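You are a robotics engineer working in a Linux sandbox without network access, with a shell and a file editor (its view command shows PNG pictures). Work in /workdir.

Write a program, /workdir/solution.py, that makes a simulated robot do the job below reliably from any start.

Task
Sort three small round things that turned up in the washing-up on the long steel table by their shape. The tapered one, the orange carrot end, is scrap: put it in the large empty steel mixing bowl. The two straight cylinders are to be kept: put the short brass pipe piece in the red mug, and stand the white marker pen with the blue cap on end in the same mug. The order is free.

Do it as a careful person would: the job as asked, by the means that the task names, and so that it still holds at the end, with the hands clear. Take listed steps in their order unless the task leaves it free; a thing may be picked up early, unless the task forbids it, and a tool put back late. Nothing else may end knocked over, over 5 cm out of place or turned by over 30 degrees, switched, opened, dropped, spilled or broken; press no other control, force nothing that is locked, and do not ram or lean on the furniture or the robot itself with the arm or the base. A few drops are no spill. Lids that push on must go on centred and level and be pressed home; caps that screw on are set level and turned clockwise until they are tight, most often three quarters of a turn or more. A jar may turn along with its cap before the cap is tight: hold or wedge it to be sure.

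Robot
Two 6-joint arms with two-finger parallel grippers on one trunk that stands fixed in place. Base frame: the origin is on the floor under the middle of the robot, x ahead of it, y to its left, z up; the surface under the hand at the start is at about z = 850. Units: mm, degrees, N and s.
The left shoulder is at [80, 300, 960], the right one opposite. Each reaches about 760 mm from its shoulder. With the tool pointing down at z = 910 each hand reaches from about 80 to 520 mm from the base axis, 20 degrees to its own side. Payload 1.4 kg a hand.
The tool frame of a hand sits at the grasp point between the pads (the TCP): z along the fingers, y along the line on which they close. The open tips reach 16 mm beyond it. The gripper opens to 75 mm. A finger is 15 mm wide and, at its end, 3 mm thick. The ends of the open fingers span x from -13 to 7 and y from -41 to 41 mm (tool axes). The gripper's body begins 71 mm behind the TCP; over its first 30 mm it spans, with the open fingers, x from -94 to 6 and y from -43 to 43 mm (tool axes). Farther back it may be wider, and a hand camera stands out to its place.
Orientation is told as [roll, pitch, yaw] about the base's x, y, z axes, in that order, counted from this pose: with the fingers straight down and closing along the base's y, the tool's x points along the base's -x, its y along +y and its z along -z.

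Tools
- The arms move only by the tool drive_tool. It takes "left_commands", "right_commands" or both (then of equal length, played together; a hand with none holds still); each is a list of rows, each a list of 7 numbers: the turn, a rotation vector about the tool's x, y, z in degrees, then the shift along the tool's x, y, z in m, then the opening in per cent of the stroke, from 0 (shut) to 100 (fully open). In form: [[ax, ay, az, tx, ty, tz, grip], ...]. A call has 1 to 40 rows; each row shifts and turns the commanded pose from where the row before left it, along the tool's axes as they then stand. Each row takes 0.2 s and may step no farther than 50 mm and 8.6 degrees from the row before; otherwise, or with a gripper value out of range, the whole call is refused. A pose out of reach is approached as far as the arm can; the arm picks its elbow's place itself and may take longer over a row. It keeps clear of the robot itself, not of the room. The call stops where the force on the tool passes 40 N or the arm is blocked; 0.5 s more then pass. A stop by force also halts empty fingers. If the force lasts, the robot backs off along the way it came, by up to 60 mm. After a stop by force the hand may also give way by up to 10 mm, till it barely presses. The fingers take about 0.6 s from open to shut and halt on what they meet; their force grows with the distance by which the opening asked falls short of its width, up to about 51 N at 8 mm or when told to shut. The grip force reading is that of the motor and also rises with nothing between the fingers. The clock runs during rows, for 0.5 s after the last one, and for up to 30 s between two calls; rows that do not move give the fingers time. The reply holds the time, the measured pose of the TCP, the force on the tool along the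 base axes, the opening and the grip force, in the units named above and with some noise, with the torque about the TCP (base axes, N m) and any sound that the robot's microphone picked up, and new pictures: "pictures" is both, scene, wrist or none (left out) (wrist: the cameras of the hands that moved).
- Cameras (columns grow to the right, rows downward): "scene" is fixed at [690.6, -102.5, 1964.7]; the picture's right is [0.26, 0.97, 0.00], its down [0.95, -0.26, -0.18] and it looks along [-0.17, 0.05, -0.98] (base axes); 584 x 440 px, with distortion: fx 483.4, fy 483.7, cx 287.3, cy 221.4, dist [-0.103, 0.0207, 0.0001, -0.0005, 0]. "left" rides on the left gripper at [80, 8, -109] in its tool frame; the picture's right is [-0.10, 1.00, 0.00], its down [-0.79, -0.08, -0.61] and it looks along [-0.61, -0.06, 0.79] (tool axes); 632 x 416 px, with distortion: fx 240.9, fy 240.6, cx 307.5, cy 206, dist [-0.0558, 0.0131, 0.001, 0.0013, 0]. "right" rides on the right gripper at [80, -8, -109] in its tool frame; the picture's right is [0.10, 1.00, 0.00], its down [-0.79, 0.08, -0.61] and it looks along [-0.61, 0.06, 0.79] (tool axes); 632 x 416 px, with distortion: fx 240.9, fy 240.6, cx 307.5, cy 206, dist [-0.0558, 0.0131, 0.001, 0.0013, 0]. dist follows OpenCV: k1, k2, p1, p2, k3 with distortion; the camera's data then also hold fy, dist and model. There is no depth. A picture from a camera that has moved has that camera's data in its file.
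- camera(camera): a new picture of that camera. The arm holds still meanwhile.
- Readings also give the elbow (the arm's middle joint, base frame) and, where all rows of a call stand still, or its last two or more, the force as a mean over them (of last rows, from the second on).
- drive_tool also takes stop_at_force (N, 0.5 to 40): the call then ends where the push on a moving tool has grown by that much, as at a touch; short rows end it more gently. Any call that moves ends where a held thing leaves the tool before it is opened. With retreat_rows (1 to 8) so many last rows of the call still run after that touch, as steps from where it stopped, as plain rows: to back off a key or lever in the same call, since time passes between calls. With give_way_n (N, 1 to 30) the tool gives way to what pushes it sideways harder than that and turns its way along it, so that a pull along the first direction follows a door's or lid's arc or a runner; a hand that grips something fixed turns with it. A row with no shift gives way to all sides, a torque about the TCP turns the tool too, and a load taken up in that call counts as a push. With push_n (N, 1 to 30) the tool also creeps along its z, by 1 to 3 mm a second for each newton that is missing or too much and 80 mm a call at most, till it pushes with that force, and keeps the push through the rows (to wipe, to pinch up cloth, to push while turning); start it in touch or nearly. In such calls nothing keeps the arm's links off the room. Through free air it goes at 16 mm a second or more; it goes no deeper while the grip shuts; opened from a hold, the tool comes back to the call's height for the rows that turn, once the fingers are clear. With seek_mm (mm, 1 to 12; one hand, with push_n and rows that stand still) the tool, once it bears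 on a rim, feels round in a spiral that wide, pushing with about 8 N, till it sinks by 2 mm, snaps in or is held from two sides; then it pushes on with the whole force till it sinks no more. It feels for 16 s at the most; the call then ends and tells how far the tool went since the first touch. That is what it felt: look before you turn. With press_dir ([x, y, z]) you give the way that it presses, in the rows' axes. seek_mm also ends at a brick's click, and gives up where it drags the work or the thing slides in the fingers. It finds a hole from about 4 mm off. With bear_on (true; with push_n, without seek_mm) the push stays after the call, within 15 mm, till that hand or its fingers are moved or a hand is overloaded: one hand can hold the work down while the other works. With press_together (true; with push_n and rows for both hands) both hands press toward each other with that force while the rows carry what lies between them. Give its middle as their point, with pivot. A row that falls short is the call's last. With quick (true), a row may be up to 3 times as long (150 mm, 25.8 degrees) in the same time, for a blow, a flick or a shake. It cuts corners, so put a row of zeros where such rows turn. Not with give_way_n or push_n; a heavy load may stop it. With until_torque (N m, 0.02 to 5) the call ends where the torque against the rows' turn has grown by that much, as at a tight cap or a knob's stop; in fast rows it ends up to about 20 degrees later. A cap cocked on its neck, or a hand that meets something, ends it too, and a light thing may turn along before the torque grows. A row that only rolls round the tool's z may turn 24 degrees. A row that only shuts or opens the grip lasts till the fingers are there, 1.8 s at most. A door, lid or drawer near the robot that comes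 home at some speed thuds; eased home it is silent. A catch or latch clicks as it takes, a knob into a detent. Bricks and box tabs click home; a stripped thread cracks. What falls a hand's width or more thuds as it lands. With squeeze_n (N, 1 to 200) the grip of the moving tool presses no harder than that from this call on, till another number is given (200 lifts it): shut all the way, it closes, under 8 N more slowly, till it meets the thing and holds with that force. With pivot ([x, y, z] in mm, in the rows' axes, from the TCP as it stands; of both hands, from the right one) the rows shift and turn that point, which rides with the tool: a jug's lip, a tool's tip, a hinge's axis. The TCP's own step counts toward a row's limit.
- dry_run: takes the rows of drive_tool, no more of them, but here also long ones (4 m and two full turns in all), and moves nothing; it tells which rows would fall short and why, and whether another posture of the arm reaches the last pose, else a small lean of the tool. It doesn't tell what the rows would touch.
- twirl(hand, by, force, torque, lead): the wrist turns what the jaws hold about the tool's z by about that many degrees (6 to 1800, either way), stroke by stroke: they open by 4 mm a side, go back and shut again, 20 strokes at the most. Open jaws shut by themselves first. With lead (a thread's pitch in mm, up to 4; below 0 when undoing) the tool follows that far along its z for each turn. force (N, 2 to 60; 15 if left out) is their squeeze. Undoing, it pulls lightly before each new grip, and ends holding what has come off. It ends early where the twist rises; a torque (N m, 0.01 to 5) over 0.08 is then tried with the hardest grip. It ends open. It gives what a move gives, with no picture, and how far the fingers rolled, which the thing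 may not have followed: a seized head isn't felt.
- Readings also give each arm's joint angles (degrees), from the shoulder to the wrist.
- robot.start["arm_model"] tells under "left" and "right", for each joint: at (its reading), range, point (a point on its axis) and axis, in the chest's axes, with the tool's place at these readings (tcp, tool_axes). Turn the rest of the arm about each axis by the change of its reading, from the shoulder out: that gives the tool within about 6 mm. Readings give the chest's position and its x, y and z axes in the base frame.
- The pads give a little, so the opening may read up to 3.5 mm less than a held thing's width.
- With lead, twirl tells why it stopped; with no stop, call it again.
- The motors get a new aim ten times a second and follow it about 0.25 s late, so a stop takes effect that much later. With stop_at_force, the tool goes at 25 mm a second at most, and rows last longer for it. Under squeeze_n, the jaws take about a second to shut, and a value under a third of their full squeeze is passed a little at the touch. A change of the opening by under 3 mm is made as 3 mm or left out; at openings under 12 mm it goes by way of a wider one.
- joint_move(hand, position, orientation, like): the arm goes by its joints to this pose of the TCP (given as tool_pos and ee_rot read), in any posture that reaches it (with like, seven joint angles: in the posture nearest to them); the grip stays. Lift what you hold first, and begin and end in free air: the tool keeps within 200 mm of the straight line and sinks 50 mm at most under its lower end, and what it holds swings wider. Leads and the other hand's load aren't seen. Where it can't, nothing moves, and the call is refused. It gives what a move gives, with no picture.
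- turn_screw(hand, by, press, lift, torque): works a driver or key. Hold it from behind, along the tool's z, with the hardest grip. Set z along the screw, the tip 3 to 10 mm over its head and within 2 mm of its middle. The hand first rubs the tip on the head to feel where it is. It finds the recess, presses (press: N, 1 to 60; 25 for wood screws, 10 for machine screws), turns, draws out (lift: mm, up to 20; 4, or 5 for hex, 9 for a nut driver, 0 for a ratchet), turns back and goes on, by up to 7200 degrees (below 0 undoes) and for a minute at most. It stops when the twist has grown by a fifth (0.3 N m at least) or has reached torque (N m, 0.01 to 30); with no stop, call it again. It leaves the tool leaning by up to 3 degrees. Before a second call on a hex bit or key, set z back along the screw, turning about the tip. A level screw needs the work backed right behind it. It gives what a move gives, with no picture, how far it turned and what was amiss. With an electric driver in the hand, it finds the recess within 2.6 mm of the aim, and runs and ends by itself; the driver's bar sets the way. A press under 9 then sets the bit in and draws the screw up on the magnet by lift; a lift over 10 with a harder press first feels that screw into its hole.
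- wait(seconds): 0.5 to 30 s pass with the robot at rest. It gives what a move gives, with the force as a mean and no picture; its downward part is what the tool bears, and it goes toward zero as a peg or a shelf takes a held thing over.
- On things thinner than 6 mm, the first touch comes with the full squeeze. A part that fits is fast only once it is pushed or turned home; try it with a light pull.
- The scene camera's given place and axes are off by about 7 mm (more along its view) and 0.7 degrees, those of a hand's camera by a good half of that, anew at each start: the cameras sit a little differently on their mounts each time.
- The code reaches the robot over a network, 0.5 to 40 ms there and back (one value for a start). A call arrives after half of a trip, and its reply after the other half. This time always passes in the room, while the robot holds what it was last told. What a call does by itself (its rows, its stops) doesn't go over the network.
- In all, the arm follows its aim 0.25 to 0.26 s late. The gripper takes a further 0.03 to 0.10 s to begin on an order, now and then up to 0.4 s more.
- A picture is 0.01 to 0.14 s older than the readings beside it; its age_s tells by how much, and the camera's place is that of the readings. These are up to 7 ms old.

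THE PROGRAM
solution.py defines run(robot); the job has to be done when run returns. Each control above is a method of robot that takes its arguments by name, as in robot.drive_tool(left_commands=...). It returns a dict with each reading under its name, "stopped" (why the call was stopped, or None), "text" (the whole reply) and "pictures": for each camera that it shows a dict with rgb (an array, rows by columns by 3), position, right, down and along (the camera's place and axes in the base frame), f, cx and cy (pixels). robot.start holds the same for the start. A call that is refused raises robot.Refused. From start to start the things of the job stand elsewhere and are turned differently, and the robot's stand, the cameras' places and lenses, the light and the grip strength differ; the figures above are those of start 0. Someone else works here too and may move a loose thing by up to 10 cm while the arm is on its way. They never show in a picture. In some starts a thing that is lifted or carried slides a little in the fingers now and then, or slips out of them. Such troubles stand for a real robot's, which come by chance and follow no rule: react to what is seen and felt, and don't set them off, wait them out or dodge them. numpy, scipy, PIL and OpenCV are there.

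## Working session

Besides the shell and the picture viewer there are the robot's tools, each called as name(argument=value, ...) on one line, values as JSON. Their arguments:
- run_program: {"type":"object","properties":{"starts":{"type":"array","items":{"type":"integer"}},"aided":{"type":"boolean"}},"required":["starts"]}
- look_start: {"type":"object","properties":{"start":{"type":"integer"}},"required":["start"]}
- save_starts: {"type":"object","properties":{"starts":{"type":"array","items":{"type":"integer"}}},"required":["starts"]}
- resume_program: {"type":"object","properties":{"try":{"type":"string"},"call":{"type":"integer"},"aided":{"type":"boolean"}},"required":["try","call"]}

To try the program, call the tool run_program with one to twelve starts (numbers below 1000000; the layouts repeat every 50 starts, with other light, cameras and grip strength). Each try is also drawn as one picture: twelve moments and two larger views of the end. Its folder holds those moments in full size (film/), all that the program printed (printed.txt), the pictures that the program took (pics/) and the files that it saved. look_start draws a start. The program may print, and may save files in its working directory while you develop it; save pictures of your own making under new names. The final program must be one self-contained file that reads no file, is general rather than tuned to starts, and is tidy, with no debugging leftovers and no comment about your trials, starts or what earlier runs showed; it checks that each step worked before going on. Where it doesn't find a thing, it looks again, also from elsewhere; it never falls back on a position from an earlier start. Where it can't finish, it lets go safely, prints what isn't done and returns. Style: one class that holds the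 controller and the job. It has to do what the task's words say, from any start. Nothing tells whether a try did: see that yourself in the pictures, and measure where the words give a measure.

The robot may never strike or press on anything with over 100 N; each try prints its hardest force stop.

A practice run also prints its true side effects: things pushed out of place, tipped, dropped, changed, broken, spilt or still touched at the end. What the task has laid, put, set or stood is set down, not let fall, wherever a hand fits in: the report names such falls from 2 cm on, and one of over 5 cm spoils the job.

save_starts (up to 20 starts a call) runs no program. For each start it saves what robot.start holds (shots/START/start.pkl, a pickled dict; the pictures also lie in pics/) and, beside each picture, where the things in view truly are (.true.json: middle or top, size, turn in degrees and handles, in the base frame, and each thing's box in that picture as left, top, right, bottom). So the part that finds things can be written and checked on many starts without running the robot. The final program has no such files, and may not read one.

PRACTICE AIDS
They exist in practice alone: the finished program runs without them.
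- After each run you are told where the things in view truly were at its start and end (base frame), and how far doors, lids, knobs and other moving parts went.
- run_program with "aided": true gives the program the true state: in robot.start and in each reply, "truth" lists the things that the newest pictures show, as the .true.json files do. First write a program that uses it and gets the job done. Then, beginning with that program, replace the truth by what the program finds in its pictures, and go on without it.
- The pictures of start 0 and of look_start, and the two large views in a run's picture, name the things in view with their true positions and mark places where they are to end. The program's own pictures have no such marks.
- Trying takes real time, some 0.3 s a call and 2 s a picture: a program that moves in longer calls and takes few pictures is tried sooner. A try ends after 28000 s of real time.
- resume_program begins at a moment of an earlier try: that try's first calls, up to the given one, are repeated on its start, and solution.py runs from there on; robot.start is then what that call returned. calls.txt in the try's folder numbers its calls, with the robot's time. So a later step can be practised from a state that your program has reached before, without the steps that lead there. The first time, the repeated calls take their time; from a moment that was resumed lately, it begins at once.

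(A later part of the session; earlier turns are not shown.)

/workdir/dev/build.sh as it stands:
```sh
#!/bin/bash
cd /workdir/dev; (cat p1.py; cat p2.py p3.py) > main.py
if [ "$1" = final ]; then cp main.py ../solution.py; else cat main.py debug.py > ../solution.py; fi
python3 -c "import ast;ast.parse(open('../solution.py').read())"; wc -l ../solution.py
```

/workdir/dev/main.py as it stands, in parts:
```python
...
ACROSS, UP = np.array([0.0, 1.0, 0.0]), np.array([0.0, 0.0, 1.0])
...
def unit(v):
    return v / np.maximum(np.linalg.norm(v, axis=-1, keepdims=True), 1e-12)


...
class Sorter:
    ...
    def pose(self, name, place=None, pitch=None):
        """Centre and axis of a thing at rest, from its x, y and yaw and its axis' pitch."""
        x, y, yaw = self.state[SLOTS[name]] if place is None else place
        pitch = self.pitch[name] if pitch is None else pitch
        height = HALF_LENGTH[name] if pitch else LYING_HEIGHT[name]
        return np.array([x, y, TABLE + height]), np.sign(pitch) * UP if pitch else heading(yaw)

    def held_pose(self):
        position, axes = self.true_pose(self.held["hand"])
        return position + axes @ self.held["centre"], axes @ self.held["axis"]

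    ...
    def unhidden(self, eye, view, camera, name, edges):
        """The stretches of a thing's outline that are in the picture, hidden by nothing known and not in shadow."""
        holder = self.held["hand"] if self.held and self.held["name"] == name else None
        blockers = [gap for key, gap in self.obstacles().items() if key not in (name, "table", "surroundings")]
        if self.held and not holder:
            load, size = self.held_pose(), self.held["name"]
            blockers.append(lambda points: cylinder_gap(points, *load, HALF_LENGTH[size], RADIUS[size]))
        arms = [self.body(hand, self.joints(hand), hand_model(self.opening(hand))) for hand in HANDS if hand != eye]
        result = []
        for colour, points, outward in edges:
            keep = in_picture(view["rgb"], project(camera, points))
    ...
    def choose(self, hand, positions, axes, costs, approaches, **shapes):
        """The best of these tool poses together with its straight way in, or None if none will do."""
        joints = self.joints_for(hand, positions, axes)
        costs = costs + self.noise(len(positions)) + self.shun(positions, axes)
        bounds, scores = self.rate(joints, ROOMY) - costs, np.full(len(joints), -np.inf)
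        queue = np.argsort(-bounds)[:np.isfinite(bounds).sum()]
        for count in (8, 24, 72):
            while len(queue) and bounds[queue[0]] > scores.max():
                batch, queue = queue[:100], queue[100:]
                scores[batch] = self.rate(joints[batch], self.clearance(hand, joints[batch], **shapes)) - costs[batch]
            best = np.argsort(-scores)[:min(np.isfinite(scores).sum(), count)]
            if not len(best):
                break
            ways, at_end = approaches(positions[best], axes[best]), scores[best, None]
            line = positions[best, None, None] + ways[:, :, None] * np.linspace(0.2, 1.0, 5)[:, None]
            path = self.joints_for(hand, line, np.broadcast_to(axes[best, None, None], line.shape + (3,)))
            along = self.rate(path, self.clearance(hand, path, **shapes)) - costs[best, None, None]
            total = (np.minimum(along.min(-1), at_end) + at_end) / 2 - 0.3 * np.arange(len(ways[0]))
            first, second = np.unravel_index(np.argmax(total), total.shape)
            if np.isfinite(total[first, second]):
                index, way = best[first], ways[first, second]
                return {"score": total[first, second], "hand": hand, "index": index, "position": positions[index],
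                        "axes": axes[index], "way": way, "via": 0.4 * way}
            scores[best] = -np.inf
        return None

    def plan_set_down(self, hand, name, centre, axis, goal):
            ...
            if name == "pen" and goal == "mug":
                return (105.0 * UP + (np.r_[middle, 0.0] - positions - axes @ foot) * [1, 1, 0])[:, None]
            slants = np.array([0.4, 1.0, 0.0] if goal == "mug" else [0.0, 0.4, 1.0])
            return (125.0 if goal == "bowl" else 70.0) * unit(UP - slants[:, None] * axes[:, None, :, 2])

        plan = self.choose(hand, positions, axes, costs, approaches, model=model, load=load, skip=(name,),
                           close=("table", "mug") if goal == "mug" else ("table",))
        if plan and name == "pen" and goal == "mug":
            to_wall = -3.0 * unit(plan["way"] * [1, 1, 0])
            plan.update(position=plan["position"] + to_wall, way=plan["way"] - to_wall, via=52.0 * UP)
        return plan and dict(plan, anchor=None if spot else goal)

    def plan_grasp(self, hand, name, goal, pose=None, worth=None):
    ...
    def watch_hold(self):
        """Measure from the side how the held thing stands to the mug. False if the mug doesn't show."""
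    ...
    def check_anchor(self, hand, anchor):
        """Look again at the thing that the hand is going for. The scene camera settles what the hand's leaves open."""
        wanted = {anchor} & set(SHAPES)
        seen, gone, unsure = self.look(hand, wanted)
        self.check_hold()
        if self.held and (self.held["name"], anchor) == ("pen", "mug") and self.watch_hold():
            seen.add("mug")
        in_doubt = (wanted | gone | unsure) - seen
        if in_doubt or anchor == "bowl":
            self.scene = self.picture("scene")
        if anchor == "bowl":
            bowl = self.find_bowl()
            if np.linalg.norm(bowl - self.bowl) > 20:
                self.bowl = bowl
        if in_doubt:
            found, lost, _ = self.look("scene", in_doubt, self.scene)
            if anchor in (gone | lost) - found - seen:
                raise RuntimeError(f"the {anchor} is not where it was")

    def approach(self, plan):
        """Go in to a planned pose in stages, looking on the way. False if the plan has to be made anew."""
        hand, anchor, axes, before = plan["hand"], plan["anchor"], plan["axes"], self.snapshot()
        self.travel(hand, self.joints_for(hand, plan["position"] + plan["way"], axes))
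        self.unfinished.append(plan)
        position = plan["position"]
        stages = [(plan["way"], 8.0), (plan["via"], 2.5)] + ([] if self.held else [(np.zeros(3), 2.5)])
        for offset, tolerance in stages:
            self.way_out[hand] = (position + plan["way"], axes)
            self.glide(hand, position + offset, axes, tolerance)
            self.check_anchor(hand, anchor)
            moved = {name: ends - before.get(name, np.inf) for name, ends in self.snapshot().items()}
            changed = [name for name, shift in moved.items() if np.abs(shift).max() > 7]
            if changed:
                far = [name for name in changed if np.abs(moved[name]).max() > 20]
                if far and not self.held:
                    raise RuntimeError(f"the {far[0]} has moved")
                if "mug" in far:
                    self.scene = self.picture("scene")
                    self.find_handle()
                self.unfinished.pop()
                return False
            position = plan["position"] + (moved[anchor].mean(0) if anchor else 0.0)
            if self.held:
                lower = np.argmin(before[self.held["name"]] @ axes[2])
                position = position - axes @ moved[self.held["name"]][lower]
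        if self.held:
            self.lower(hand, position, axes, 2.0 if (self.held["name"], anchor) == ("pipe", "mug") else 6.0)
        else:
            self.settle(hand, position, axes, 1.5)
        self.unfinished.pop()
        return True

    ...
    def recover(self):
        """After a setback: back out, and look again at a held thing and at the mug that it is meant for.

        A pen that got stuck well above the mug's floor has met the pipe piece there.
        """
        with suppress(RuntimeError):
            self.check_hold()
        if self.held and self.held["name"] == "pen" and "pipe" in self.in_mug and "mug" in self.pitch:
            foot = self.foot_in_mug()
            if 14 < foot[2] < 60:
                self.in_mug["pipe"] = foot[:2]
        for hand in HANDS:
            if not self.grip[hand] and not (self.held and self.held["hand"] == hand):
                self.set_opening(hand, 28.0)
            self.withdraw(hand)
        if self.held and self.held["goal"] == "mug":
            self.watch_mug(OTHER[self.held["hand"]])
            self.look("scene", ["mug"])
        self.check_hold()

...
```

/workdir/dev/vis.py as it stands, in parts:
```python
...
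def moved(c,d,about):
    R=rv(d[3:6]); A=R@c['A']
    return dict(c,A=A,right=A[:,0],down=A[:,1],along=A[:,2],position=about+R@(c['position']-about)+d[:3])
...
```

```bash
cd /workdir/runs && d=$(ls -d 03*_start49 | tail -1); echo $d; awk '/APPROACH left pen/{f=1} f' $d/out.txt | grep -v route | cut -c1-215 | head -70
```

```text
036_start49
[124] APPROACH left pen->mug sc=11.0 p=[575.8 233.9 867.8] az=-250 tilt=-24 way=[-6.3 16.8 62.5] q=[   4.   54.   59.   64.  -23. -107.] op=66.2 yaw=0.0 stroke=None
[128] t=265 look left gone=[] unsure=[] pen[4.2 5.1] (0.6s)
    settle tol=2.5 n=3 bias=[0.1 0.3 1.8] miss=[1.7 1.1 0.3] rot=[-0.1 -0.3  0.2]
[135] t=272 look left gone=[] unsure=[] pen[5.1 4.6] (0.6s)
[138] t=276 look left gone=[] unsure=[] pen[5.1 3.7] (0.7s)
    settle tol=1.5 n=1 bias=[ 0.3 -0.1  1.7] miss=[0.1 0.7 0.8] rot=[-0.4  0.2  0. ]
  -> True
[140] opening left 0 -> 22.3 f=26.6
[145] t=286 look left gone=[] unsure=[] | held c=[49.1 -1.8 30.8] ax=[-91.3   0.2 -40.7] op=22.3 err=[5.8 4.3 3.1] true=[585. 191. 920.] (0.3s)
[146] opening right 75 -> 74.8 f=0.0
[148] t=296 look right gone=[] unsure=[] mug[4.3 4.5] | held c=[49.1 -1.8 30.8] ax=[-91.3   0.2 -40.7] op=22.3 err=[5.2 3.6 3.2] true=[586. 192. 922.] (0.4s)
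[148] APPROACH left mug-> sc=15.8 p=[594.8 -20.8 980.3] az=-24 tilt=64 way=[ 20.2  14.7 105. ] q=[-33.  41.  71.   9.   8.  -3.] op=None yaw=0.0 stroke=None
[154] t=319 look left gone=[] unsure=[] | held c=[49.6 -2.1 30.3] ax=[-91.3   0.1 -40.7] op=22.3 err=[-14.6  -2.6   5. ] true=[ 634.   -9. 1030.] (0.3s)
[155] t=319 look right gone=[] unsure=[] mug[4.8 4.3] | held c=[49.6 -2.1 30.3] ax=[-91.3   0.1 -40.7] op=22.3 err=[-14.6  -2.7   5.1] true=[ 634.   -9. 1030.] (0.3s)
    SIDE c=[47.4 -2.2 41.8] ax=[-89.9   0.1 -43.8] foot=[ 12.3  -7.5 108.7] relerr=[ -9.1 -11.8   2.2] (0.0s)
  -> False
[155] APPROACH left mug-> sc=15.8 p=[585.5 -22.4 983.4] az=-12 tilt=64 way=[ 16.7  18.6 105. ] q=[-36.  41.  69.  12.  22. -10.] op=None yaw=0.0 stroke=None
[159] t=325 look left gone=[] unsure=[] | held c=[45.8 -3.  39.1] ax=[-90.1  -0.9 -43.5] op=22.3 err=[-1.7 -3.2  4.3] true=[ 618.   -5. 1026.] (0.3s)
[160] t=325 look right gone=[] unsure=[] mug[5.  4.2] | held c=[45.8 -3.  39.1] ax=[-90.1  -0.9 -43.5] op=22.3 err=[-1.7 -3.2  4.3] true=[ 618.   -5. 1026.] (0.3s)
    SIDE c=[48.6 -3.1 42.3] ax=[-90.1  -0.8 -43.5] foot=[ -0.9   1.6 102.9] relerr=[-5.1 -7.9  0.4] (0.0s)
[165] t=331 look left gone=[] unsure=[] mug[4.8 3.2] | held c=[45.6 -3.1 39.7] ax=[-90.2  -1.5 -43.2] op=22.3 err=[11.9 -1.5 -1.3] true=[592. -22. 979.] (0.5s)
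[166] t=331 look right gone=[] unsure=[] mug[4.9 3.1] | held c=[45.6 -3.1 39.7] ax=[-90.2  -1.5 -43.2] op=22.3 err=[12.  -1.5 -1.3] true=[592. -22. 979.] (0.3s)
    SIDE c=[48.7 -3.  33.3] ax=[-91.1  -1.5 -41.2] foot=[-22.2  -9.3  54.3] relerr=[ 0.1 -3.2 -1.3] (0.0s)
  -> False
[166] APPROACH left mug-> sc=15.6 p=[588.3  -8.9 981. ] az=-24 tilt=64 way=[ 24.9   2.6 105. ] q=[-32.  38.  75.   8.   8.  -3.] op=None yaw=0.0 stroke=None
    settle tol=8.0 n=2 bias=[ 0.3 -0.1  1.7] miss=[ 1.1 -1.2  5.5] rot=[-0.4 -0.7 -0.2]
[174] t=342 look left gone=[] unsure=[] | held c=[48.9 -2.4 32.3] ax=[-91.2  -0.3 -41. ] op=22.3 err=[-10.4  -0.4   5.7] true=[ 631.  -13. 1028.] (0.3s)
[175] t=342 look right gone=[] unsure=[] mug[5.1 3. ] | held c=[48.9 -2.4 32.3] ax=[-91.2  -0.3 -41. ] op=22.3 err=[-10.3  -0.4   5.7] true=[ 631.  -13. 1028.] (0.3s)
    SIDE c=[48.8 -2.5 44.1] ax=[-90.   -0.3 -43.6] foot=[ 12.4  -7.4 105.2] relerr=[-5.7 -8.   0.7] (2.2s)
  -> False
[175] APPROACH left mug-> sc=16.4 p=[578.1  -4.  985.7] az=-24 tilt=64 way=[ 24.9   2.6 105. ] q=[-32.  35.  79.   7.   8.  -3.] op=None yaw=0.0 stroke=None
[179] t=349 look left gone=[] unsure=[] | held c=[45.1 -3.7 41.4] ax=[-90.1  -0.3 -43.4] op=22.3 err=[ 2.1 -6.2  3. ] true=[ 616.   -5. 1029.] (0.3s)
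[180] t=349 look right gone=[] unsure=[] mug[5.3 2.9] | held c=[45.1 -3.7 41.4] ax=[-90.1  -0.3 -43.4] op=22.3 err=[ 2.1 -6.2  3. ] true=[ 616.   -5. 1029.] (0.3s)
    SIDE c=[48.5 -3.7 40.1] ax=[-90.1  -0.3 -43.3] foot=[ -3.4   1.1 106. ] relerr=[-5.6 -8.1  0.5] (0.0s)
[185] t=355 look left gone=[] unsure=[] mug[10.5  1.8] | held c=[46.6 -3.  37.8] ax=[-90.3  -0.6 -43.1] op=22.3 err=[12.6 -2.4 -1.9] true=[584. -12. 984.] (0.5s)
[186] t=355 look right gone=[] unsure=[] mug[5.6 1.7] | held c=[46.6 -3.  37.8] ax=[-90.3  -0.6 -43.1] op=22.3 err=[12.7 -2.4 -1.9] true=[584. -12. 984.] (0.4s)
    SIDE c=[50.3 -3.  30.8] ax=[-90.4  -0.6 -42.7] foot=[-22.5   1.   58.1] relerr=[-0.1 -0.8 -2.4] (0.0s)
  -> False
[186] APPROACH left mug-> sc=16.0 p=[585.1  -7.  981.3] az=-30 tilt=64 way=[ 25.   0. 105.] q=[-31.  37.  77.   8.   1.   1.] op=None yaw=0.0 stroke=None
[192] t=364 look left gone=[] unsure=[] | held c=[49.4 -2.1 31. ] ax=[-90.4  -0.  -42.8] op=22.3 err=[-10.3   2.5   3.3] true=[ 624.  -15. 1020.] (0.3s)
[193] t=364 look right gone=[] unsure=[] mug[6.2 1.6] | held c=[49.4 -2.1 31. ] ax=[-90.4  -0.  -42.8] op=22.3 err=[-10.3   2.5   3.3] true=[ 624.  -15. 1020.] (0.3s)
    SIDE c=[47.3 -2.2 43.2] ax=[-88.6  -0.  -46.3] foot=[12.  -7.8 96.2] relerr=[-6.3 -5.2 -0.3] (2.1s)
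  -> False
Setback: the pen doesn't get to its place
[195] opening right 75 -> 74.8 f=0.0
[197] t=373 look right gone=[] unsure=[] mug[6.3 1.6] | held c=[47.3 -2.2 43.2] ax=[-88.6  -0.  -46.3] op=22.3 err=[-0.8 -3.7  0.4] true=[ 625.  -14. 1025.] (0.5s)
[198] t=373 look scene gone=[] unsure=[] carrot[8.3 4.3] mug[6.3 2.7] | held c=[47.3 -2.2 43.2] ax=[-88.6  -0.  -46.3] op=22.3 err=[-0.9 -3.5  0.4] true=[ 625.  -14. 1025.] (0.3s)
[199] opening right 75 -> 74.8 f=0.1
[201] t=378 look right gone=[] unsure=[] mug[6.7 2.4] | held c=[47.3 -2.2 43.2] ax=[-88.6  -0.  -46.3] op=22.3 err=[-1.  -3.5  0.4] true=[ 625.  -14. 1025.] (0.4s)
[201] APPROACH left mug-> sc=18.5 p=[578.5  19.6 975.9] az=-66 tilt=80 way=[ 14.7  20.2 105. ] q=[-18.  40.  87. -16. -47.  12.] op=None yaw=0.0 stroke=None
[204] t=388 look left gone=[] unsure=[] | held c=[44.9 -3.4 41.5] ax=[-88.7   1.  -46.3] op=22.3 err=[ 5.9 -6.1  0.4] true=[ 597.   13. 1024.] (0.3s)
[205] t=388 look right gone=[] unsure=[] mug[6.8 2.3] | held c=[44.9 -3.4 41.5] ax=[-88.7   1.  -46.3] op=22.3 err=[ 5.9 -6.1  0.4] true=[ 597.   13. 1024.] (0.3s)
    SIDE c=[46.9 -3.5 37.1] ax=[-89.4   1.1 -44.8] foot=[ -6.    4.4 102.4] relerr=[-2.9 -4.1 -0.9] (0.0s)
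  -> False
[205] APPROACH left mug-> sc=18.2 p=[588.6  -6.4 979. ] az=-54 tilt=72 way=[ 10.2  22.8 105. ] q=[-24.  39.  80.  -3. -28.  11.] op=None yaw=0.0 stroke=None
[209] t=395 look left gone=[] unsure=[] | held c=[46.8 -2.7 36.9] ax=[-89.4   0.7 -44.7] op=22.3 err=[ 1.9 -3.1  0.3] true=[ 607.    3. 1028.] (0.3s)
[210] t=395 look right gone=[] unsure=[] mug[6.8 2.3] | held c=[46.8 -2.7 36.9] ax=[-89.4   0.7 -44.7] op=22.3 err=[ 1.9 -3.1  0.3] true=[ 607.    3. 1028.] (0.3s)
    SIDE c=[47.5 -2.7 37.3] ax=[-89.1   0.7 -45.3] foot=[  1.3   2.2 104.8] relerr=[-4.8 -5.6 -0.5] (0.0s)
[215] t=400 look left gone=[] unsure=[] mug[7.3 1.9] | held c=[46.9 -2.7 36.5] ax=[-89.2   1.1 -45.3] op=22.3 err=[ 7.2 -0.9 -0.6] true=[590. -23. 977.] (0.5s)
[216] t=400 look right gone=[] unsure=[] mug[7.4 1.8] | held c=[46.9 -2.7 36.5] ax=[-89.2   1.1 -45.3] op=22.3 err=[ 7.3 -0.9 -1.6] true=[590. -23. 978.] (0.3s)
    SIDE c=[47.9 -2.7 34.3] ax=[-89.8   1.1 -43.9] foot=[-12.8 -18.7  53.3] relerr=[-1.6 -0.8 -1.9] (0.0s)
  -> True
[221] t=406 look right gone=[] unsure=[] mug[7.4 1.8] | held c=[47.9 -2.7 34.3] ax=[-89.8   1.1 -43.9] op=22.3 err=[ 6.7 -0.8 -2.1] true=[593. -24. 924.] (0.3s)
    SIDE c=[47.7 -2.7 31.5] ax=[-90.6   1.1 -42.3] foot=[-11.5 -18.1   0. ] relerr=[-2.2 -0.5 -1. ] (0.0s)
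[222] opening left 38 -> 38.3 f=0.0
[233] t=434 look scene gone=[] unsure=[] carrot[8.3 4.2] (0.1s)
    mug masses {'pipe': array([12.,  8.]), 'pen': array([0., 0.])} true [ 12.4   6.2 -19. ]
[233] t=434 look scene gone=[] unsure=[] carrot[8.3 4.2] (0.1s)
```

```bash
cd /workdir/dev && python3 - <<'EOF'
s=open('p3.py').read()
def rep(a,b):
    global s
    assert s.count(a)==1,(s.count(a),a)
    s=s.replace(a,b)
rep('"way": way, "via": 0.4 * way}','"way": way, "vias": [0.4 * way]}')
rep('''            to_wall = -3.0 * unit(plan["way"] * [1, 1, 0])
            plan.update(position=plan["position"] + to_wall, way=plan["way"] - to_wall, via=52.0 * UP)
''','''            to_wall = -3.0 * unit(plan["way"] * [1, 1, 0])
            way = plan["way"] - to_wall
            plan.update(position=plan["position"] + to_wall, way=way, vias=[way * [0.5, 0.5, 0.72], 52.0 * UP])
''')
rep('''        if self.held and (self.held["name"], anchor) == ("pen", "mug") and self.watch_hold():''',
    '''        if self.holds("pen") and anchor == "mug" and self.watch_hold():''')
rep('''        """Go in to a planned pose in stages, looking on the way. False if the plan has to be made anew."""
''','''        """Go in to a planned pose in stages, looking on the way. False if the plan has to be made anew.

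        Small changes only shift the pose. The hand stays above the mug with the pen, so it may shift farther sideways.
        """
''')
rep('''        stages = [(plan["way"], 8.0), (plan["via"], 2.5)] + ([] if self.held else [(np.zeros(3), 2.5)])
        for offset, tolerance in stages:
''','''        vias = plan["vias"] + ([] if self.held else [np.zeros(3)])
        for offset, tolerance in [(plan["way"], 8.0)] + [(via, 2.5) for via in vias]:
''')
rep('''            changed = [name for name, shift in moved.items() if np.abs(shift).max() > 7]
            if changed:
                far = [name for name in changed if np.abs(moved[name]).max() > 20]
''','''            sizes = {name: np.abs(shift).max() for name, shift in moved.items()}
            if self.holds("pen") and anchor == "mug":
                sizes["pen"] = np.abs(moved["pen"] @ axes.T * [0.35, 0.35, 1.0]).max()
            if max(sizes.values()) > 7:
                far = [name for name, size in sizes.items() if size > 20]
''')
rep('''2.0 if (self.held["name"], anchor) == ("pipe", "mug") else 6.0)''','''2.0 if self.holds("pipe") and anchor == "mug" else 6.0)''')
rep('''        if self.held and self.held["name"] == "pen" and "pipe" in self.in_mug and "mug" in self.pitch:''',
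    '''        if self.holds("pen") and "pipe" in self.in_mug and "mug" in self.pitch:''')
open('p3.py','w').write(s)
s=open('p2.py').read()
rep('''    def held_pose(self):
''','''    def holds(self, name):
        return bool(self.held) and self.held["name"] == name

    def held_pose(self):
''')
rep('''self.held["hand"] if self.held and self.held["name"] == name else None''','''self.held["hand"] if self.holds(name) else None''')
open('p2.py','w').write(s)
EOF
grep -n '"via"' p*.py debug.py; ./build.sh; awk 'length>120' main.py; for d in ../runs/03[34]_*; do echo -n "${d##*start}:$(awk '/APPROACH .* pen->mug/{f=1} f' $d/out.txt | grep -c -- '-> False') "; done
```

```text
1780 ../solution.py
102:0 104:1 112:0 123:0 124:0 133:0 134:0 137:0 172:1 184:1 200:0 81:0 150:0 151:2 153:0 155:1 156:1 157:1 158:0 160:1 161:1 163:0 164:1 166:1 
```

run_program(starts=[49,151,157,166,81,99,149,167], aided=true)

```text
start 49: the program ran to its end; ended at 437 s after 239 calls; force stops 0; side effects: none; picture: runs/037_start49/film.png
truly, at the start (base frame, mm): carrot end middle [478.0, -5.0, 867.0], turned 28.0 degrees; large mixing bowl middle [558.0, -325.0, 908.0], turned -90.0 degrees; brass nipple middle [529.0, 41.0, 870.0], turned -100.0 degrees; mug middle [617.0, -30.0, 896.0], turned -69.0 degrees; marker pen middle [611.0, 202.0, 859.0], turned 150.0 degrees; brass stand middle [762.0, -245.0, 970.0], turned -82.0 degrees; stemmed glass middle [715.0, -505.0, 918.0], turned -90.0 degrees; sanitiser spray middle [550.0, 570.0, 985.0], turned 0.0 degrees; table spoon middle [820.0, -355.0, 1000.0], turned -110.0 degrees; table fork middle [820.0, -366.0, 986.0], turned -96.0 degrees; teaspoon middle [815.0, -391.0, 971.0], turned -86.0 degrees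; table fork middle [811.0, -402.0, 1004.0], turned -68.0 degrees; table spoon middle [827.0, -398.0, 959.0], turned -65.0 degrees; serving spoon middle [687.0, -599.0, 1004.0], turned 99.0 degrees; teaspoon middle [829.0, -411.0, 990.0], turned -63.0 degrees; teaspoon middle [847.0, -378.0, 1005.0], turned 86.0 degrees
truly, at the end (base frame, mm): carrot end middle [555.0, -318.0, 871.0], turned 23.0 degrees; large mixing bowl middle [558.0, -325.0, 908.0], turned -90.0 degrees; brass nipple middle [612.0, -8.0, 877.0], turned -64.0 degrees; mug middle [623.0, -21.0, 896.0], turned -68.0 degrees; marker pen middle [613.0, 16.0, 923.0], turned -158.0 degrees; sanitiser spray middle [550.0, 570.0, 985.0], turned 0.0 degrees; griddle turner middle [573.0, -695.0, 996.0], turned -75.0 degrees; serving spoon middle [634.0, -657.0, 1000.0], turned 119.0 degrees; serving spoon middle [650.0, -622.0, 993.0], turned 136.0 degrees; serving spoon middle [687.0, -599.0, 1004.0], turned 99.0 degrees; serving spoon middle [658.0, -684.0, 997.0], turned 92.0 degrees; long tongs middle [494.0, -677.0, 863.0], turned -77.0 degrees; serving spoon middle [699.0, -625.0, 983.0], turned 75.0 degrees; tongs arm middle [543.0, -690.0, 860.0], turned to -0.0 degrees (shut 0.0, open 14.0); serving spoon middle [685.0, -707.0, 1000.0], turned -66.0 degrees; serving spoon middle [722.0, -694.0, 996.0], turned -10.0 degrees
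truly, parts that move: tongs arm turns from 0 (shut) to 14 (open) degrees: -0 at the start, -0 to -0 on the way, -0 at the end; sanitiser spray trigger turns from 0 (shut) to 20 (open) degrees: -0 at the start, -0 to -0 on the way, -0 at the end
['Setback: the left hand is held up', 'Setback: the left hand is held up']

start 151: the program ran to its end; ended at 458 s after 218 calls; force stops 0; side effects: none; picture: runs/037_start151/film.png
truly, at the start (base frame, mm): carrot end middle [598.0, 11.0, 867.0], turned 7.0 degrees; large mixing bowl middle [558.0, -225.0, 908.0], turned -90.0 degrees; brass nipple middle [489.0, 77.0, 870.0], turned 77.0 degrees; mug middle [575.0, 132.0, 896.0], turned -104.0 degrees; marker pen middle [582.0, 255.0, 859.0], turned 150.0 degrees; long tongs middle [494.0, -577.0, 863.0], turned -77.0 degrees; tongs arm middle [543.0, -590.0, 860.0], turned to -0.0 degrees (shut 0.0, open 14.0); griddle turner middle [573.0, -595.0, 996.0], turned -75.0 degrees; sanitiser spray middle [550.0, 670.0, 985.0], turned 0.0 degrees; serving spoon middle [650.0, -522.0, 993.0], turned 136.0 degrees; serving spoon middle [634.0, -557.0, 1000.0], turned 119.0 degrees; stemmed glass middle [715.0, -405.0, 918.0], turned -90.0 degrees; serving spoon middle [687.0, -499.0, 1004.0], turned 99.0 degrees; tall steel pot middle [691.0, -549.0, 950.0], turned -90.0 degrees
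truly, at the end (base frame, mm): carrot end middle [603.0, -209.0, 871.0], turned 31.0 degrees; large mixing bowl middle [558.0, -225.0, 908.0], turned -90.0 degrees; brass nipple middle [594.0, 154.0, 877.0], turned 155.0 degrees; mug middle [577.0, 133.0, 896.0], turned -104.0 degrees; marker pen middle [560.0, 148.0, 924.0], turned -179.0 degrees; griddle turner middle [573.0, -595.0, 996.0], turned -75.0 degrees; serving spoon middle [634.0, -557.0, 1000.0], turned 119.0 degrees; serving spoon middle [650.0, -522.0, 993.0], turned 136.0 degrees; sanitiser spray middle [550.0, 670.0, 985.0], turned 0.0 degrees; serving spoon middle [658.0, -584.0, 997.0], turned 92.0 degrees; long tongs middle [494.0, -577.0, 863.0], turned -77.0 degrees; serving spoon middle [687.0, -499.0, 1004.0], turned 99.0 degrees; tongs arm middle [543.0, -590.0, 860.0], turned to -0.0 degrees (shut 0.0, open 14.0); serving spoon middle [685.0, -607.0, 1000.0], turned -66.0 degrees; serving spoon middle [699.0, -525.0, 983.0], turned 75.0 degrees; serving spoon middle [722.0, -594.0, 996.0], turned -10.0 degrees
truly, parts that move: tongs arm turns from 0 (shut) to 14 (open) degrees: -0 at the start, -0 to -0 on the way, -0 at the end; sanitiser spray trigger turns from 0 (shut) to 20 (open) degrees: -0 at the start, -0 to -0 on the way, -0 at the end
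[]

start 157: the program ran to its end; ended at 684 s after 336 calls; force stops 0; side effects: none; picture: runs/037_start157/film.png
truly, at the start (base frame, mm): carrot end middle [470.0, -52.0, 867.0], turned 76.0 degrees; large mixing bowl middle [558.0, -325.0, 908.0], turned -90.0 degrees; brass nipple middle [595.0, 73.0, 870.0], turned -84.0 degrees; mug middle [614.0, -30.0, 896.0], turned 154.0 degrees; marker pen middle [584.0, 173.0, 859.0], turned -18.0 degrees; brass stand middle [762.0, -245.0, 970.0], turned -82.0 degrees; stemmed glass middle [715.0, -505.0, 918.0], turned -90.0 degrees; sanitiser spray middle [550.0, 570.0, 985.0], turned 0.0 degrees; table spoon middle [820.0, -355.0, 1000.0], turned -110.0 degrees; table fork middle [820.0, -366.0, 986.0], turned -96.0 degrees; teaspoon middle [815.0, -391.0, 971.0], turned -86.0 degrees; table fork middle [811.0, -402.0, 1004.0], turned -68.0 degrees; table spoon middle [827.0, -398.0, 959.0], turned -65.0 degrees; table fork middle [863.0, -379.0, 961.0], turned 114.0 degrees; serving spoon middle [687.0, -599.0, 1004.0], turned 99.0 degrees; teaspoon middle [829.0, -411.0, 990.0], turned -63.0 degrees
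truly, at the end (base frame, mm): carrot end middle [558.0, -330.0, 871.0], turned 47.0 degrees; large mixing bowl middle [556.0, -327.0, 908.0], turned -89.0 degrees; brass nipple middle [625.0, -37.0, 871.0], turned -59.0 degrees; mug middle [613.0, -39.0, 896.0], turned 159.0 degrees; marker pen middle [613.0, -46.0, 920.0], turned -49.0 degrees; sanitiser spray middle [550.0, 570.0, 985.0], turned 0.0 degrees; griddle turner middle [573.0, -695.0, 996.0], turned -75.0 degrees; serving spoon middle [634.0, -657.0, 1000.0], turned 119.0 degrees; serving spoon middle [650.0, -622.0, 993.0], turned 136.0 degrees; serving spoon middle [687.0, -599.0, 1004.0], turned 99.0 degrees; serving spoon middle [658.0, -684.0, 997.0], turned 92.0 degrees; long tongs middle [494.0, -677.0, 863.0], turned -77.0 degrees; serving spoon middle [699.0, -625.0, 983.0], turned 75.0 degrees; tongs arm middle [543.0, -690.0, 860.0], turned to -0.0 degrees (shut 0.0, open 14.0); serving spoon middle [685.0, -707.0, 1000.0], turned -65.0 degrees; sponge middle [547.0, 752.0, 866.0]
truly, parts that move: tongs arm turns from 0 (shut) to 14 (open) degrees: -0 at the start, -0 to -0 on the way, -0 at the end; sanitiser spray trigger turns from 0 (shut) to 20 (open) degrees: -0 at the start, -0 to -0 on the way, -0 at the end
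['Setback: the pipe has moved', 'Setback: the right hand is held up', 'Setback: the right hand is held up', 'Setback: no place for the pen', 'Setback: no place for the pen', 'Setback: no place for the pen', 'Setback: no place for the pen']

start 166: the program ran to its end; ended at 358 s after 181 calls; force stops 0; side effects: none; picture: runs/037_start166/film.png
truly, at the start (base frame, mm): carrot end middle [528.0, -25.0, 867.0], turned 142.0 degrees; large mixing bowl middle [608.0, -275.0, 908.0], turned -90.0 degrees; brass nipple middle [524.0, 104.0, 870.0], turned 166.0 degrees; mug middle [664.0, -11.0, 896.0], turned -159.0 degrees; marker pen middle [555.0, 263.0, 859.0], turned -50.0 degrees; sanitiser spray middle [600.0, 620.0, 985.0], turned 0.0 degrees; long tongs middle [544.0, -627.0, 863.0], turned -77.0 degrees; sanitiser spray trigger middle [563.0, 620.0, 1075.0], turned to -0.0 degrees (shut 0.0, open 20.0); tongs arm middle [593.0, -640.0, 860.0], turned to -0.0 degrees (shut 0.0, open 14.0)
truly, at the end (base frame, mm): carrot end middle [608.0, -274.0, 871.0], turned 136.0 degrees; large mixing bowl middle [608.0, -275.0, 908.0], turned -90.0 degrees; brass nipple middle [685.0, -7.0, 877.0], turned -168.0 degrees; mug middle [656.0, -18.0, 896.0], turned -164.0 degrees; marker pen middle [655.0, -19.0, 924.0], turned 31.0 degrees; sanitiser spray trigger middle [563.0, 620.0, 1075.0], turned to -0.0 degrees (shut 0.0, open 20.0); griddle turner middle [623.0, -645.0, 996.0], turned -75.0 degrees; serving spoon middle [684.0, -607.0, 1000.0], turned 119.0 degrees; sanitiser spray middle [600.0, 620.0, 985.0], turned 0.0 degrees; serving spoon middle [700.0, -572.0, 993.0], turned 136.0 degrees; long tongs middle [544.0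, -627.0, 863.0], turned -77.0 degrees; serving spoon middle [708.0, -634.0, 997.0], turned 92.0 degrees; serving spoon middle [737.0, -549.0, 1004.0], turned 99.0 degrees; tongs arm middle [593.0, -640.0, 860.0], turned to -0.0 degrees (shut 0.0, open 14.0); serving spoon middle [749.0, -575.0, 983.0], turned 75.0 degrees; serving spoon middle [735.0, -657.0, 1000.0], turned -66.0 degrees
truly, parts that move: sanitiser spray trigger turns from 0 (shut) to 20 (open) degrees: -0 at the start, -0 to -0 on the way, -0 at the end; tongs arm turns from 0 (shut) to 14 (open) degrees: -0 at the start, -0 to -0 on the way, -0 at the end
[]

start 81: the program ran to its end; ended at 581 s after 310 calls; force stops 0; side effects: none; picture: runs/037_start81/film.png
truly, at the start (base frame, mm): carrot end middle [543.0, -8.0, 867.0], turned 75.0 degrees; large mixing bowl middle [558.0, -275.0, 908.0], turned -90.0 degrees; brass nipple middle [639.0, 14.0, 870.0], turned -60.0 degrees; mug middle [605.0, 126.0, 896.0], turned -93.0 degrees; marker pen middle [643.0, 302.0, 859.0], turned -53.0 degrees; stemmed glass middle [715.0, -455.0, 918.0], turned -90.0 degrees; brass stand middle [762.0, -195.0, 970.0], turned -82.0 degrees; long tongs middle [494.0, -627.0, 863.0], turned -77.0 degrees; teaspoon middle [815.0, -341.0, 971.0], turned -86.0 degrees; table spoon middle [820.0, -305.0, 1000.0], turned -110.0 degrees; serving spoon middle [687.0, -549.0, 1004.0], turned 99.0 degrees; table fork middle [820.0, -316.0, 986.0], turned -96.0 degrees; tongs arm middle [543.0, -640.0, 860.0], turned to -0.0 degrees (shut 0.0, open 14.0); serving spoon middle [650.0, -572.0, 993.0], turned 136.0 degrees; table fork middle [811.0, -352.0, 1004.0], turned -68.0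 degrees; griddle turner middle [573.0, -645.0, 996.0], turned -75.0 degrees
truly, at the end (base frame, mm): carrot end middle [552.0, -274.0, 871.0], turned 69.0 degrees; large mixing bowl middle [558.0, -275.0, 908.0], turned -90.0 degrees; brass nipple middle [613.0, 150.0, 877.0], turned -66.0 degrees; mug middle [605.0, 128.0, 896.0], turned -92.0 degrees; marker pen middle [615.0, 128.0, 921.0], turned -179.0 degrees; sanitiser spray trigger middle [513.0, 620.0, 1075.0], turned to -0.0 degrees (shut 0.0, open 20.0); griddle turner middle [573.0, -645.0, 996.0], turned -75.0 degrees; serving spoon middle [634.0, -607.0, 1000.0], turned 119.0 degrees; sanitiser spray middle [550.0, 620.0, 985.0], turned 0.0 degrees; serving spoon middle [650.0, -572.0, 993.0], turned 136.0 degrees; serving spoon middle [658.0, -634.0, 997.0], turned 92.0 degrees; serving spoon middle [687.0, -549.0, 1004.0], turned 99.0 degrees; long tongs middle [494.0, -627.0, 863.0], turned -77.0 degrees; tongs arm middle [543.0, -640.0, 860.0], turned to -0.0 degrees (shut 0.0, open 14.0); serving spoon middle [699.0, -575.0, 983.0], turned 75.0 degrees; serving spoon middle [685.0, -657.0, 1000.0], turned -66.0 degrees
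truly, parts that move: tongs arm turns from 0 (shut) to 14 (open) degrees: -0 at the start, -0 to -0 on the way, -0 at the end; sanitiser spray trigger turns from 0 (shut) to 20 (open) degrees: -0 at the start, -0 to -0 on the way, -0 at the end
["Setback: the pen doesn't reach the mug's floor", 'Setback: the left hand is held up', 'Setback: the left hand is held up']

start 99: the program ran to its end; ended at 356 s after 179 calls; force stops 0; side effects: none; picture: runs/037_start99/film.png
truly, at the start (base frame, mm): carrot end middle [478.0, -5.0, 867.0], turned 28.0 degrees; large mixing bowl middle [558.0, -325.0, 908.0], turned -90.0 degrees; brass nipple middle [529.0, 41.0, 870.0], turned -100.0 degrees; mug middle [617.0, -30.0, 896.0], turned -69.0 degrees; marker pen middle [611.0, 202.0, 859.0], turned 150.0 degrees; brass stand middle [762.0, -245.0, 970.0], turned -82.0 degrees; stemmed glass middle [715.0, -505.0, 918.0], turned -90.0 degrees; sanitiser spray middle [550.0, 570.0, 985.0], turned 0.0 degrees; table spoon middle [820.0, -355.0, 1000.0], turned -110.0 degrees; table fork middle [820.0, -366.0, 986.0], turned -96.0 degrees; teaspoon middle [815.0, -391.0, 971.0], turned -86.0 degrees; table fork middle [811.0, -402.0, 1004.0], turned -68.0 degrees; table spoon middle [827.0, -398.0, 959.0], turned -65.0 degrees; serving spoon middle [687.0, -599.0, 1004.0], turned 99.0 degrees; teaspoon middle [829.0, -411.0, 990.0], turned -63.0 degrees; teaspoon middle [847.0, -378.0, 1005.0], turned 86.0 degrees
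truly, at the end (base frame, mm): carrot end middle [559.0, -316.0, 871.0], turned -19.0 degrees; large mixing bowl middle [558.0, -325.0, 908.0], turned -90.0 degrees; brass nipple middle [626.0, -7.0, 877.0], turned -59.0 degrees; mug middle [618.0, -30.0, 896.0], turned -70.0 degrees; marker pen middle [591.0, -9.0, 924.0], turned -175.0 degrees; sanitiser spray middle [550.0, 570.0, 985.0], turned 0.0 degrees; griddle turner middle [573.0, -695.0, 996.0], turned -75.0 degrees; serving spoon middle [634.0, -657.0, 1000.0], turned 119.0 degrees; serving spoon middle [650.0, -622.0, 993.0], turned 136.0 degrees; serving spoon middle [687.0, -599.0, 1004.0], turned 99.0 degrees; serving spoon middle [658.0, -684.0, 997.0], turned 92.0 degrees; long tongs middle [494.0, -677.0, 863.0], turned -77.0 degrees; serving spoon middle [699.0, -625.0, 983.0], turned 75.0 degrees; tongs arm middle [543.0, -690.0, 860.0], turned to -0.0 degrees (shut 0.0, open 14.0); serving spoon middle [685.0, -707.0, 1000.0], turned -66.0 degrees; serving spoon middle [722.0, -694.0, 996.0], turned -10.0 degrees
truly, parts that move: tongs arm turns from 0 (shut) to 14 (open) degrees: -0 at the start, -0 to -0 on the way, -0 at the end; sanitiser spray trigger turns from 0 (shut) to 20 (open) degrees: -0 at the start, -0 to -0 on the way, -0 at the end
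[]

start 149: the program ran to its end; ended at 418 s after 199 calls; force stops 0; side effects: none; picture: runs/037_start149/film.png
truly, at the start (base frame, mm): carrot end middle [478.0, -5.0, 867.0], turned 28.0 degrees; large mixing bowl middle [558.0, -325.0, 908.0], turned -90.0 degrees; brass nipple middle [529.0, 41.0, 870.0], turned -100.0 degrees; mug middle [617.0, -30.0, 896.0], turned -69.0 degrees; marker pen middle [611.0, 202.0, 859.0], turned 150.0 degrees; brass stand middle [762.0, -245.0, 970.0], turned -82.0 degrees; stemmed glass middle [715.0, -505.0, 918.0], turned -90.0 degrees; sanitiser spray middle [550.0, 570.0, 985.0], turned 0.0 degrees; table spoon middle [820.0, -355.0, 1000.0], turned -110.0 degrees; table fork middle [820.0, -366.0, 986.0], turned -96.0 degrees; teaspoon middle [815.0, -391.0, 971.0], turned -86.0 degrees; table fork middle [811.0, -402.0, 1004.0], turned -68.0 degrees; table spoon middle [827.0, -398.0, 959.0], turned -65.0 degrees; serving spoon middle [687.0, -599.0, 1004.0], turned 99.0 degrees; teaspoon middle [829.0, -411.0, 990.0], turned -63.0 degrees; teaspoon middle [847.0, -378.0, 1005.0], turned 86.0 degrees
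truly, at the end (base frame, mm): carrot end middle [550.0, -320.0, 871.0], turned -25.0 degrees; large mixing bowl middle [558.0, -325.0, 908.0], turned -90.0 degrees; brass nipple middle [625.0, -8.0, 877.0], turned -59.0 degrees; mug middle [617.0, -31.0, 896.0], turned -70.0 degrees; marker pen middle [601.0, -31.0, 924.0], turned -110.0 degrees; sanitiser spray middle [550.0, 570.0, 985.0], turned 0.0 degrees; griddle turner middle [573.0, -695.0, 996.0], turned -75.0 degrees; serving spoon middle [634.0, -657.0, 1000.0], turned 119.0 degrees; serving spoon middle [650.0, -622.0, 993.0], turned 136.0 degrees; serving spoon middle [687.0, -599.0, 1004.0], turned 99.0 degrees; serving spoon middle [658.0, -684.0, 997.0], turned 92.0 degrees; long tongs middle [494.0, -677.0, 863.0], turned -77.0 degrees; serving spoon middle [699.0, -625.0, 983.0], turned 75.0 degrees; tongs arm middle [543.0, -690.0, 860.0], turned to -0.0 degrees (shut 0.0, open 14.0); serving spoon middle [685.0, -707.0, 1000.0], turned -66.0 degrees; serving spoon middle [722.0, -694.0, 996.0], turned -10.0 degrees
truly, parts that move: tongs arm turns from 0 (shut) to 14 (open) degrees: -0 at the start, -0 to -0 on the way, -0 at the end; sanitiser spray trigger turns from 0 (shut) to 20 (open) degrees: -0 at the start, -0 to -0 on the way, -0 at the end
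[]

start 167: the program ran to its end; ended at 477 s after 226 calls; force stops 0; side effects: none; picture: runs/037_start167/film.png
truly, at the start (base frame, mm): carrot end middle [474.0, 2.0, 867.0], turned -95.0 degrees; large mixing bowl middle [558.0, -225.0, 908.0], turned -90.0 degrees; brass nipple middle [620.0, 175.0, 870.0], turned 44.0 degrees; mug middle [625.0, 59.0, 896.0], turned -7.0 degrees; marker pen middle [467.0, 198.0, 859.0], turned 108.0 degrees; long tongs middle [494.0, -577.0, 863.0], turned -77.0 degrees; tongs arm middle [543.0, -590.0, 860.0], turned to -0.0 degrees (shut 0.0, open 14.0); griddle turner middle [573.0, -595.0, 996.0], turned -75.0 degrees; sanitiser spray middle [550.0, 670.0, 985.0], turned 0.0 degrees; serving spoon middle [650.0, -522.0, 993.0], turned 136.0 degrees; serving spoon middle [634.0, -557.0, 1000.0], turned 119.0 degrees; stemmed glass middle [715.0, -405.0, 918.0], turned -90.0 degrees; serving spoon middle [687.0, -499.0, 1004.0], turned 99.0 degrees; tall steel pot middle [691.0, -549.0, 950.0], turned -90.0 degrees; serving spoon middle [658.0, -584.0, 997.0], turned 92.0 degrees
truly, at the end (base frame, mm): carrot end middle [603.0, -206.0, 871.0], turned -41.0 degrees; large mixing bowl middle [558.0, -225.0, 908.0], turned -90.0 degrees; brass nipple middle [616.0, 59.0, 877.0], turned 80.0 degrees; mug middle [624.0, 57.0, 896.0], turned -8.0 degrees; marker pen middle [602.0, 41.0, 921.0], turned 136.0 degrees; griddle turner middle [573.0, -595.0, 996.0], turned -75.0 degrees; serving spoon middle [634.0, -557.0, 1000.0], turned 119.0 degrees; serving spoon middle [650.0, -522.0, 993.0], turned 136.0 degrees; serving spoon middle [658.0, -584.0, 997.0], turned 92.0 degrees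; long tongs middle [494.0, -577.0, 863.0], turned -77.0 degrees; sanitiser spray middle [550.0, 670.0, 985.0], turned 0.0 degrees; serving spoon middle [687.0, -499.0, 1004.0], turned 99.0 degrees; tongs arm middle [543.0, -590.0, 860.0], turned to -0.0 degrees (shut 0.0, open 14.0); serving spoon middle [685.0, -607.0, 1000.0], turned -66.0 degrees; serving spoon middle [699.0, -525.0, 983.0], turned 75.0 degrees; serving spoon middle [722.0, -594.0, 996.0], turned -10.0 degrees
truly, parts that move: tongs arm turns from 0 (shut) to 14 (open) degrees: -0 at the start, -0 to -0 on the way, -0 at the end; sanitiser spray trigger turns from 0 (shut) to 20 (open) degrees: -0 at the start, -0 to -0 on the way, -0 at the end
[]
```

```bash
cd /workdir; ls dev; for s in 49 81 157; do echo "=== $s"; wc runs/037_start$s/out.txt; cat runs/037_start$s/printed.txt | head -30; done
```

```text
a.txt
b.txt
base.py
bowl.pkl
bowlM.npy
build.sh
data.py
debug.py
e1.py
ed.py
em.py
err.pkl
err.py
final_v8.py
fing.pkl
fing.py
fr.py
log.pkl
m1.png
main.py
main_old.py
mont.py
out.txt
p1.py
p1.v1
p1.v2
p1.v3
p1.v4
p1.v5
p1.v6
p1.v7
p1.v8
p2.py
p2.v1
p2.v2
p2.v3
p2.v4
p2.v5
p2.v6
p2.v7
p2.v8
p3.py
p3.v1
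p3.v2
p3.v3
p3.v4
p3.v5
p3.v6
p3.v7
p3.v8
rep.py
sh.pkl
shp.py
stub.py
t1.py
t2.py
t3.py
t4.py
t5.py
tab.py
tab2.py
tall.py
tb.py
tbowl.py
tbowl2.py
tbowl3.py
tcase.py
tdo.py
tdry.py
tf.py
tfp.py
th.py
th2.py
tj.py
tl.py
tland.py
tlift.py
tm.py
tm2.py
tmc.py
tmv.py
tp.py
tplan.py
tq.py
tread.py
ts.py
tscene.py
tsk.py
tsl.py
tsv.py
tsv2.py
tw.py
tz.py
vis.py
x1.py
=== 49
  141  2174 13542 runs/037_start49/out.txt
['Setback: the left hand is held up', 'Setback: the left hand is held up']
=== 81
  185  2915 18073 runs/037_start81/out.txt
["Setback: the pen doesn't reach the mug's floor", 'Setback: the left hand is held up', 'Setback: the left hand is held up']
=== 157
  219  3325 20280 runs/037_start157/out.txt
['Setback: the pipe has moved', 'Setback: the right hand is held up', 'Setback: the right hand is held up', 'Setback: no place for the pen', 'Setback: no place for the pen', 'Setback: no place for the pen', 'Setback: no place for the pen']
```

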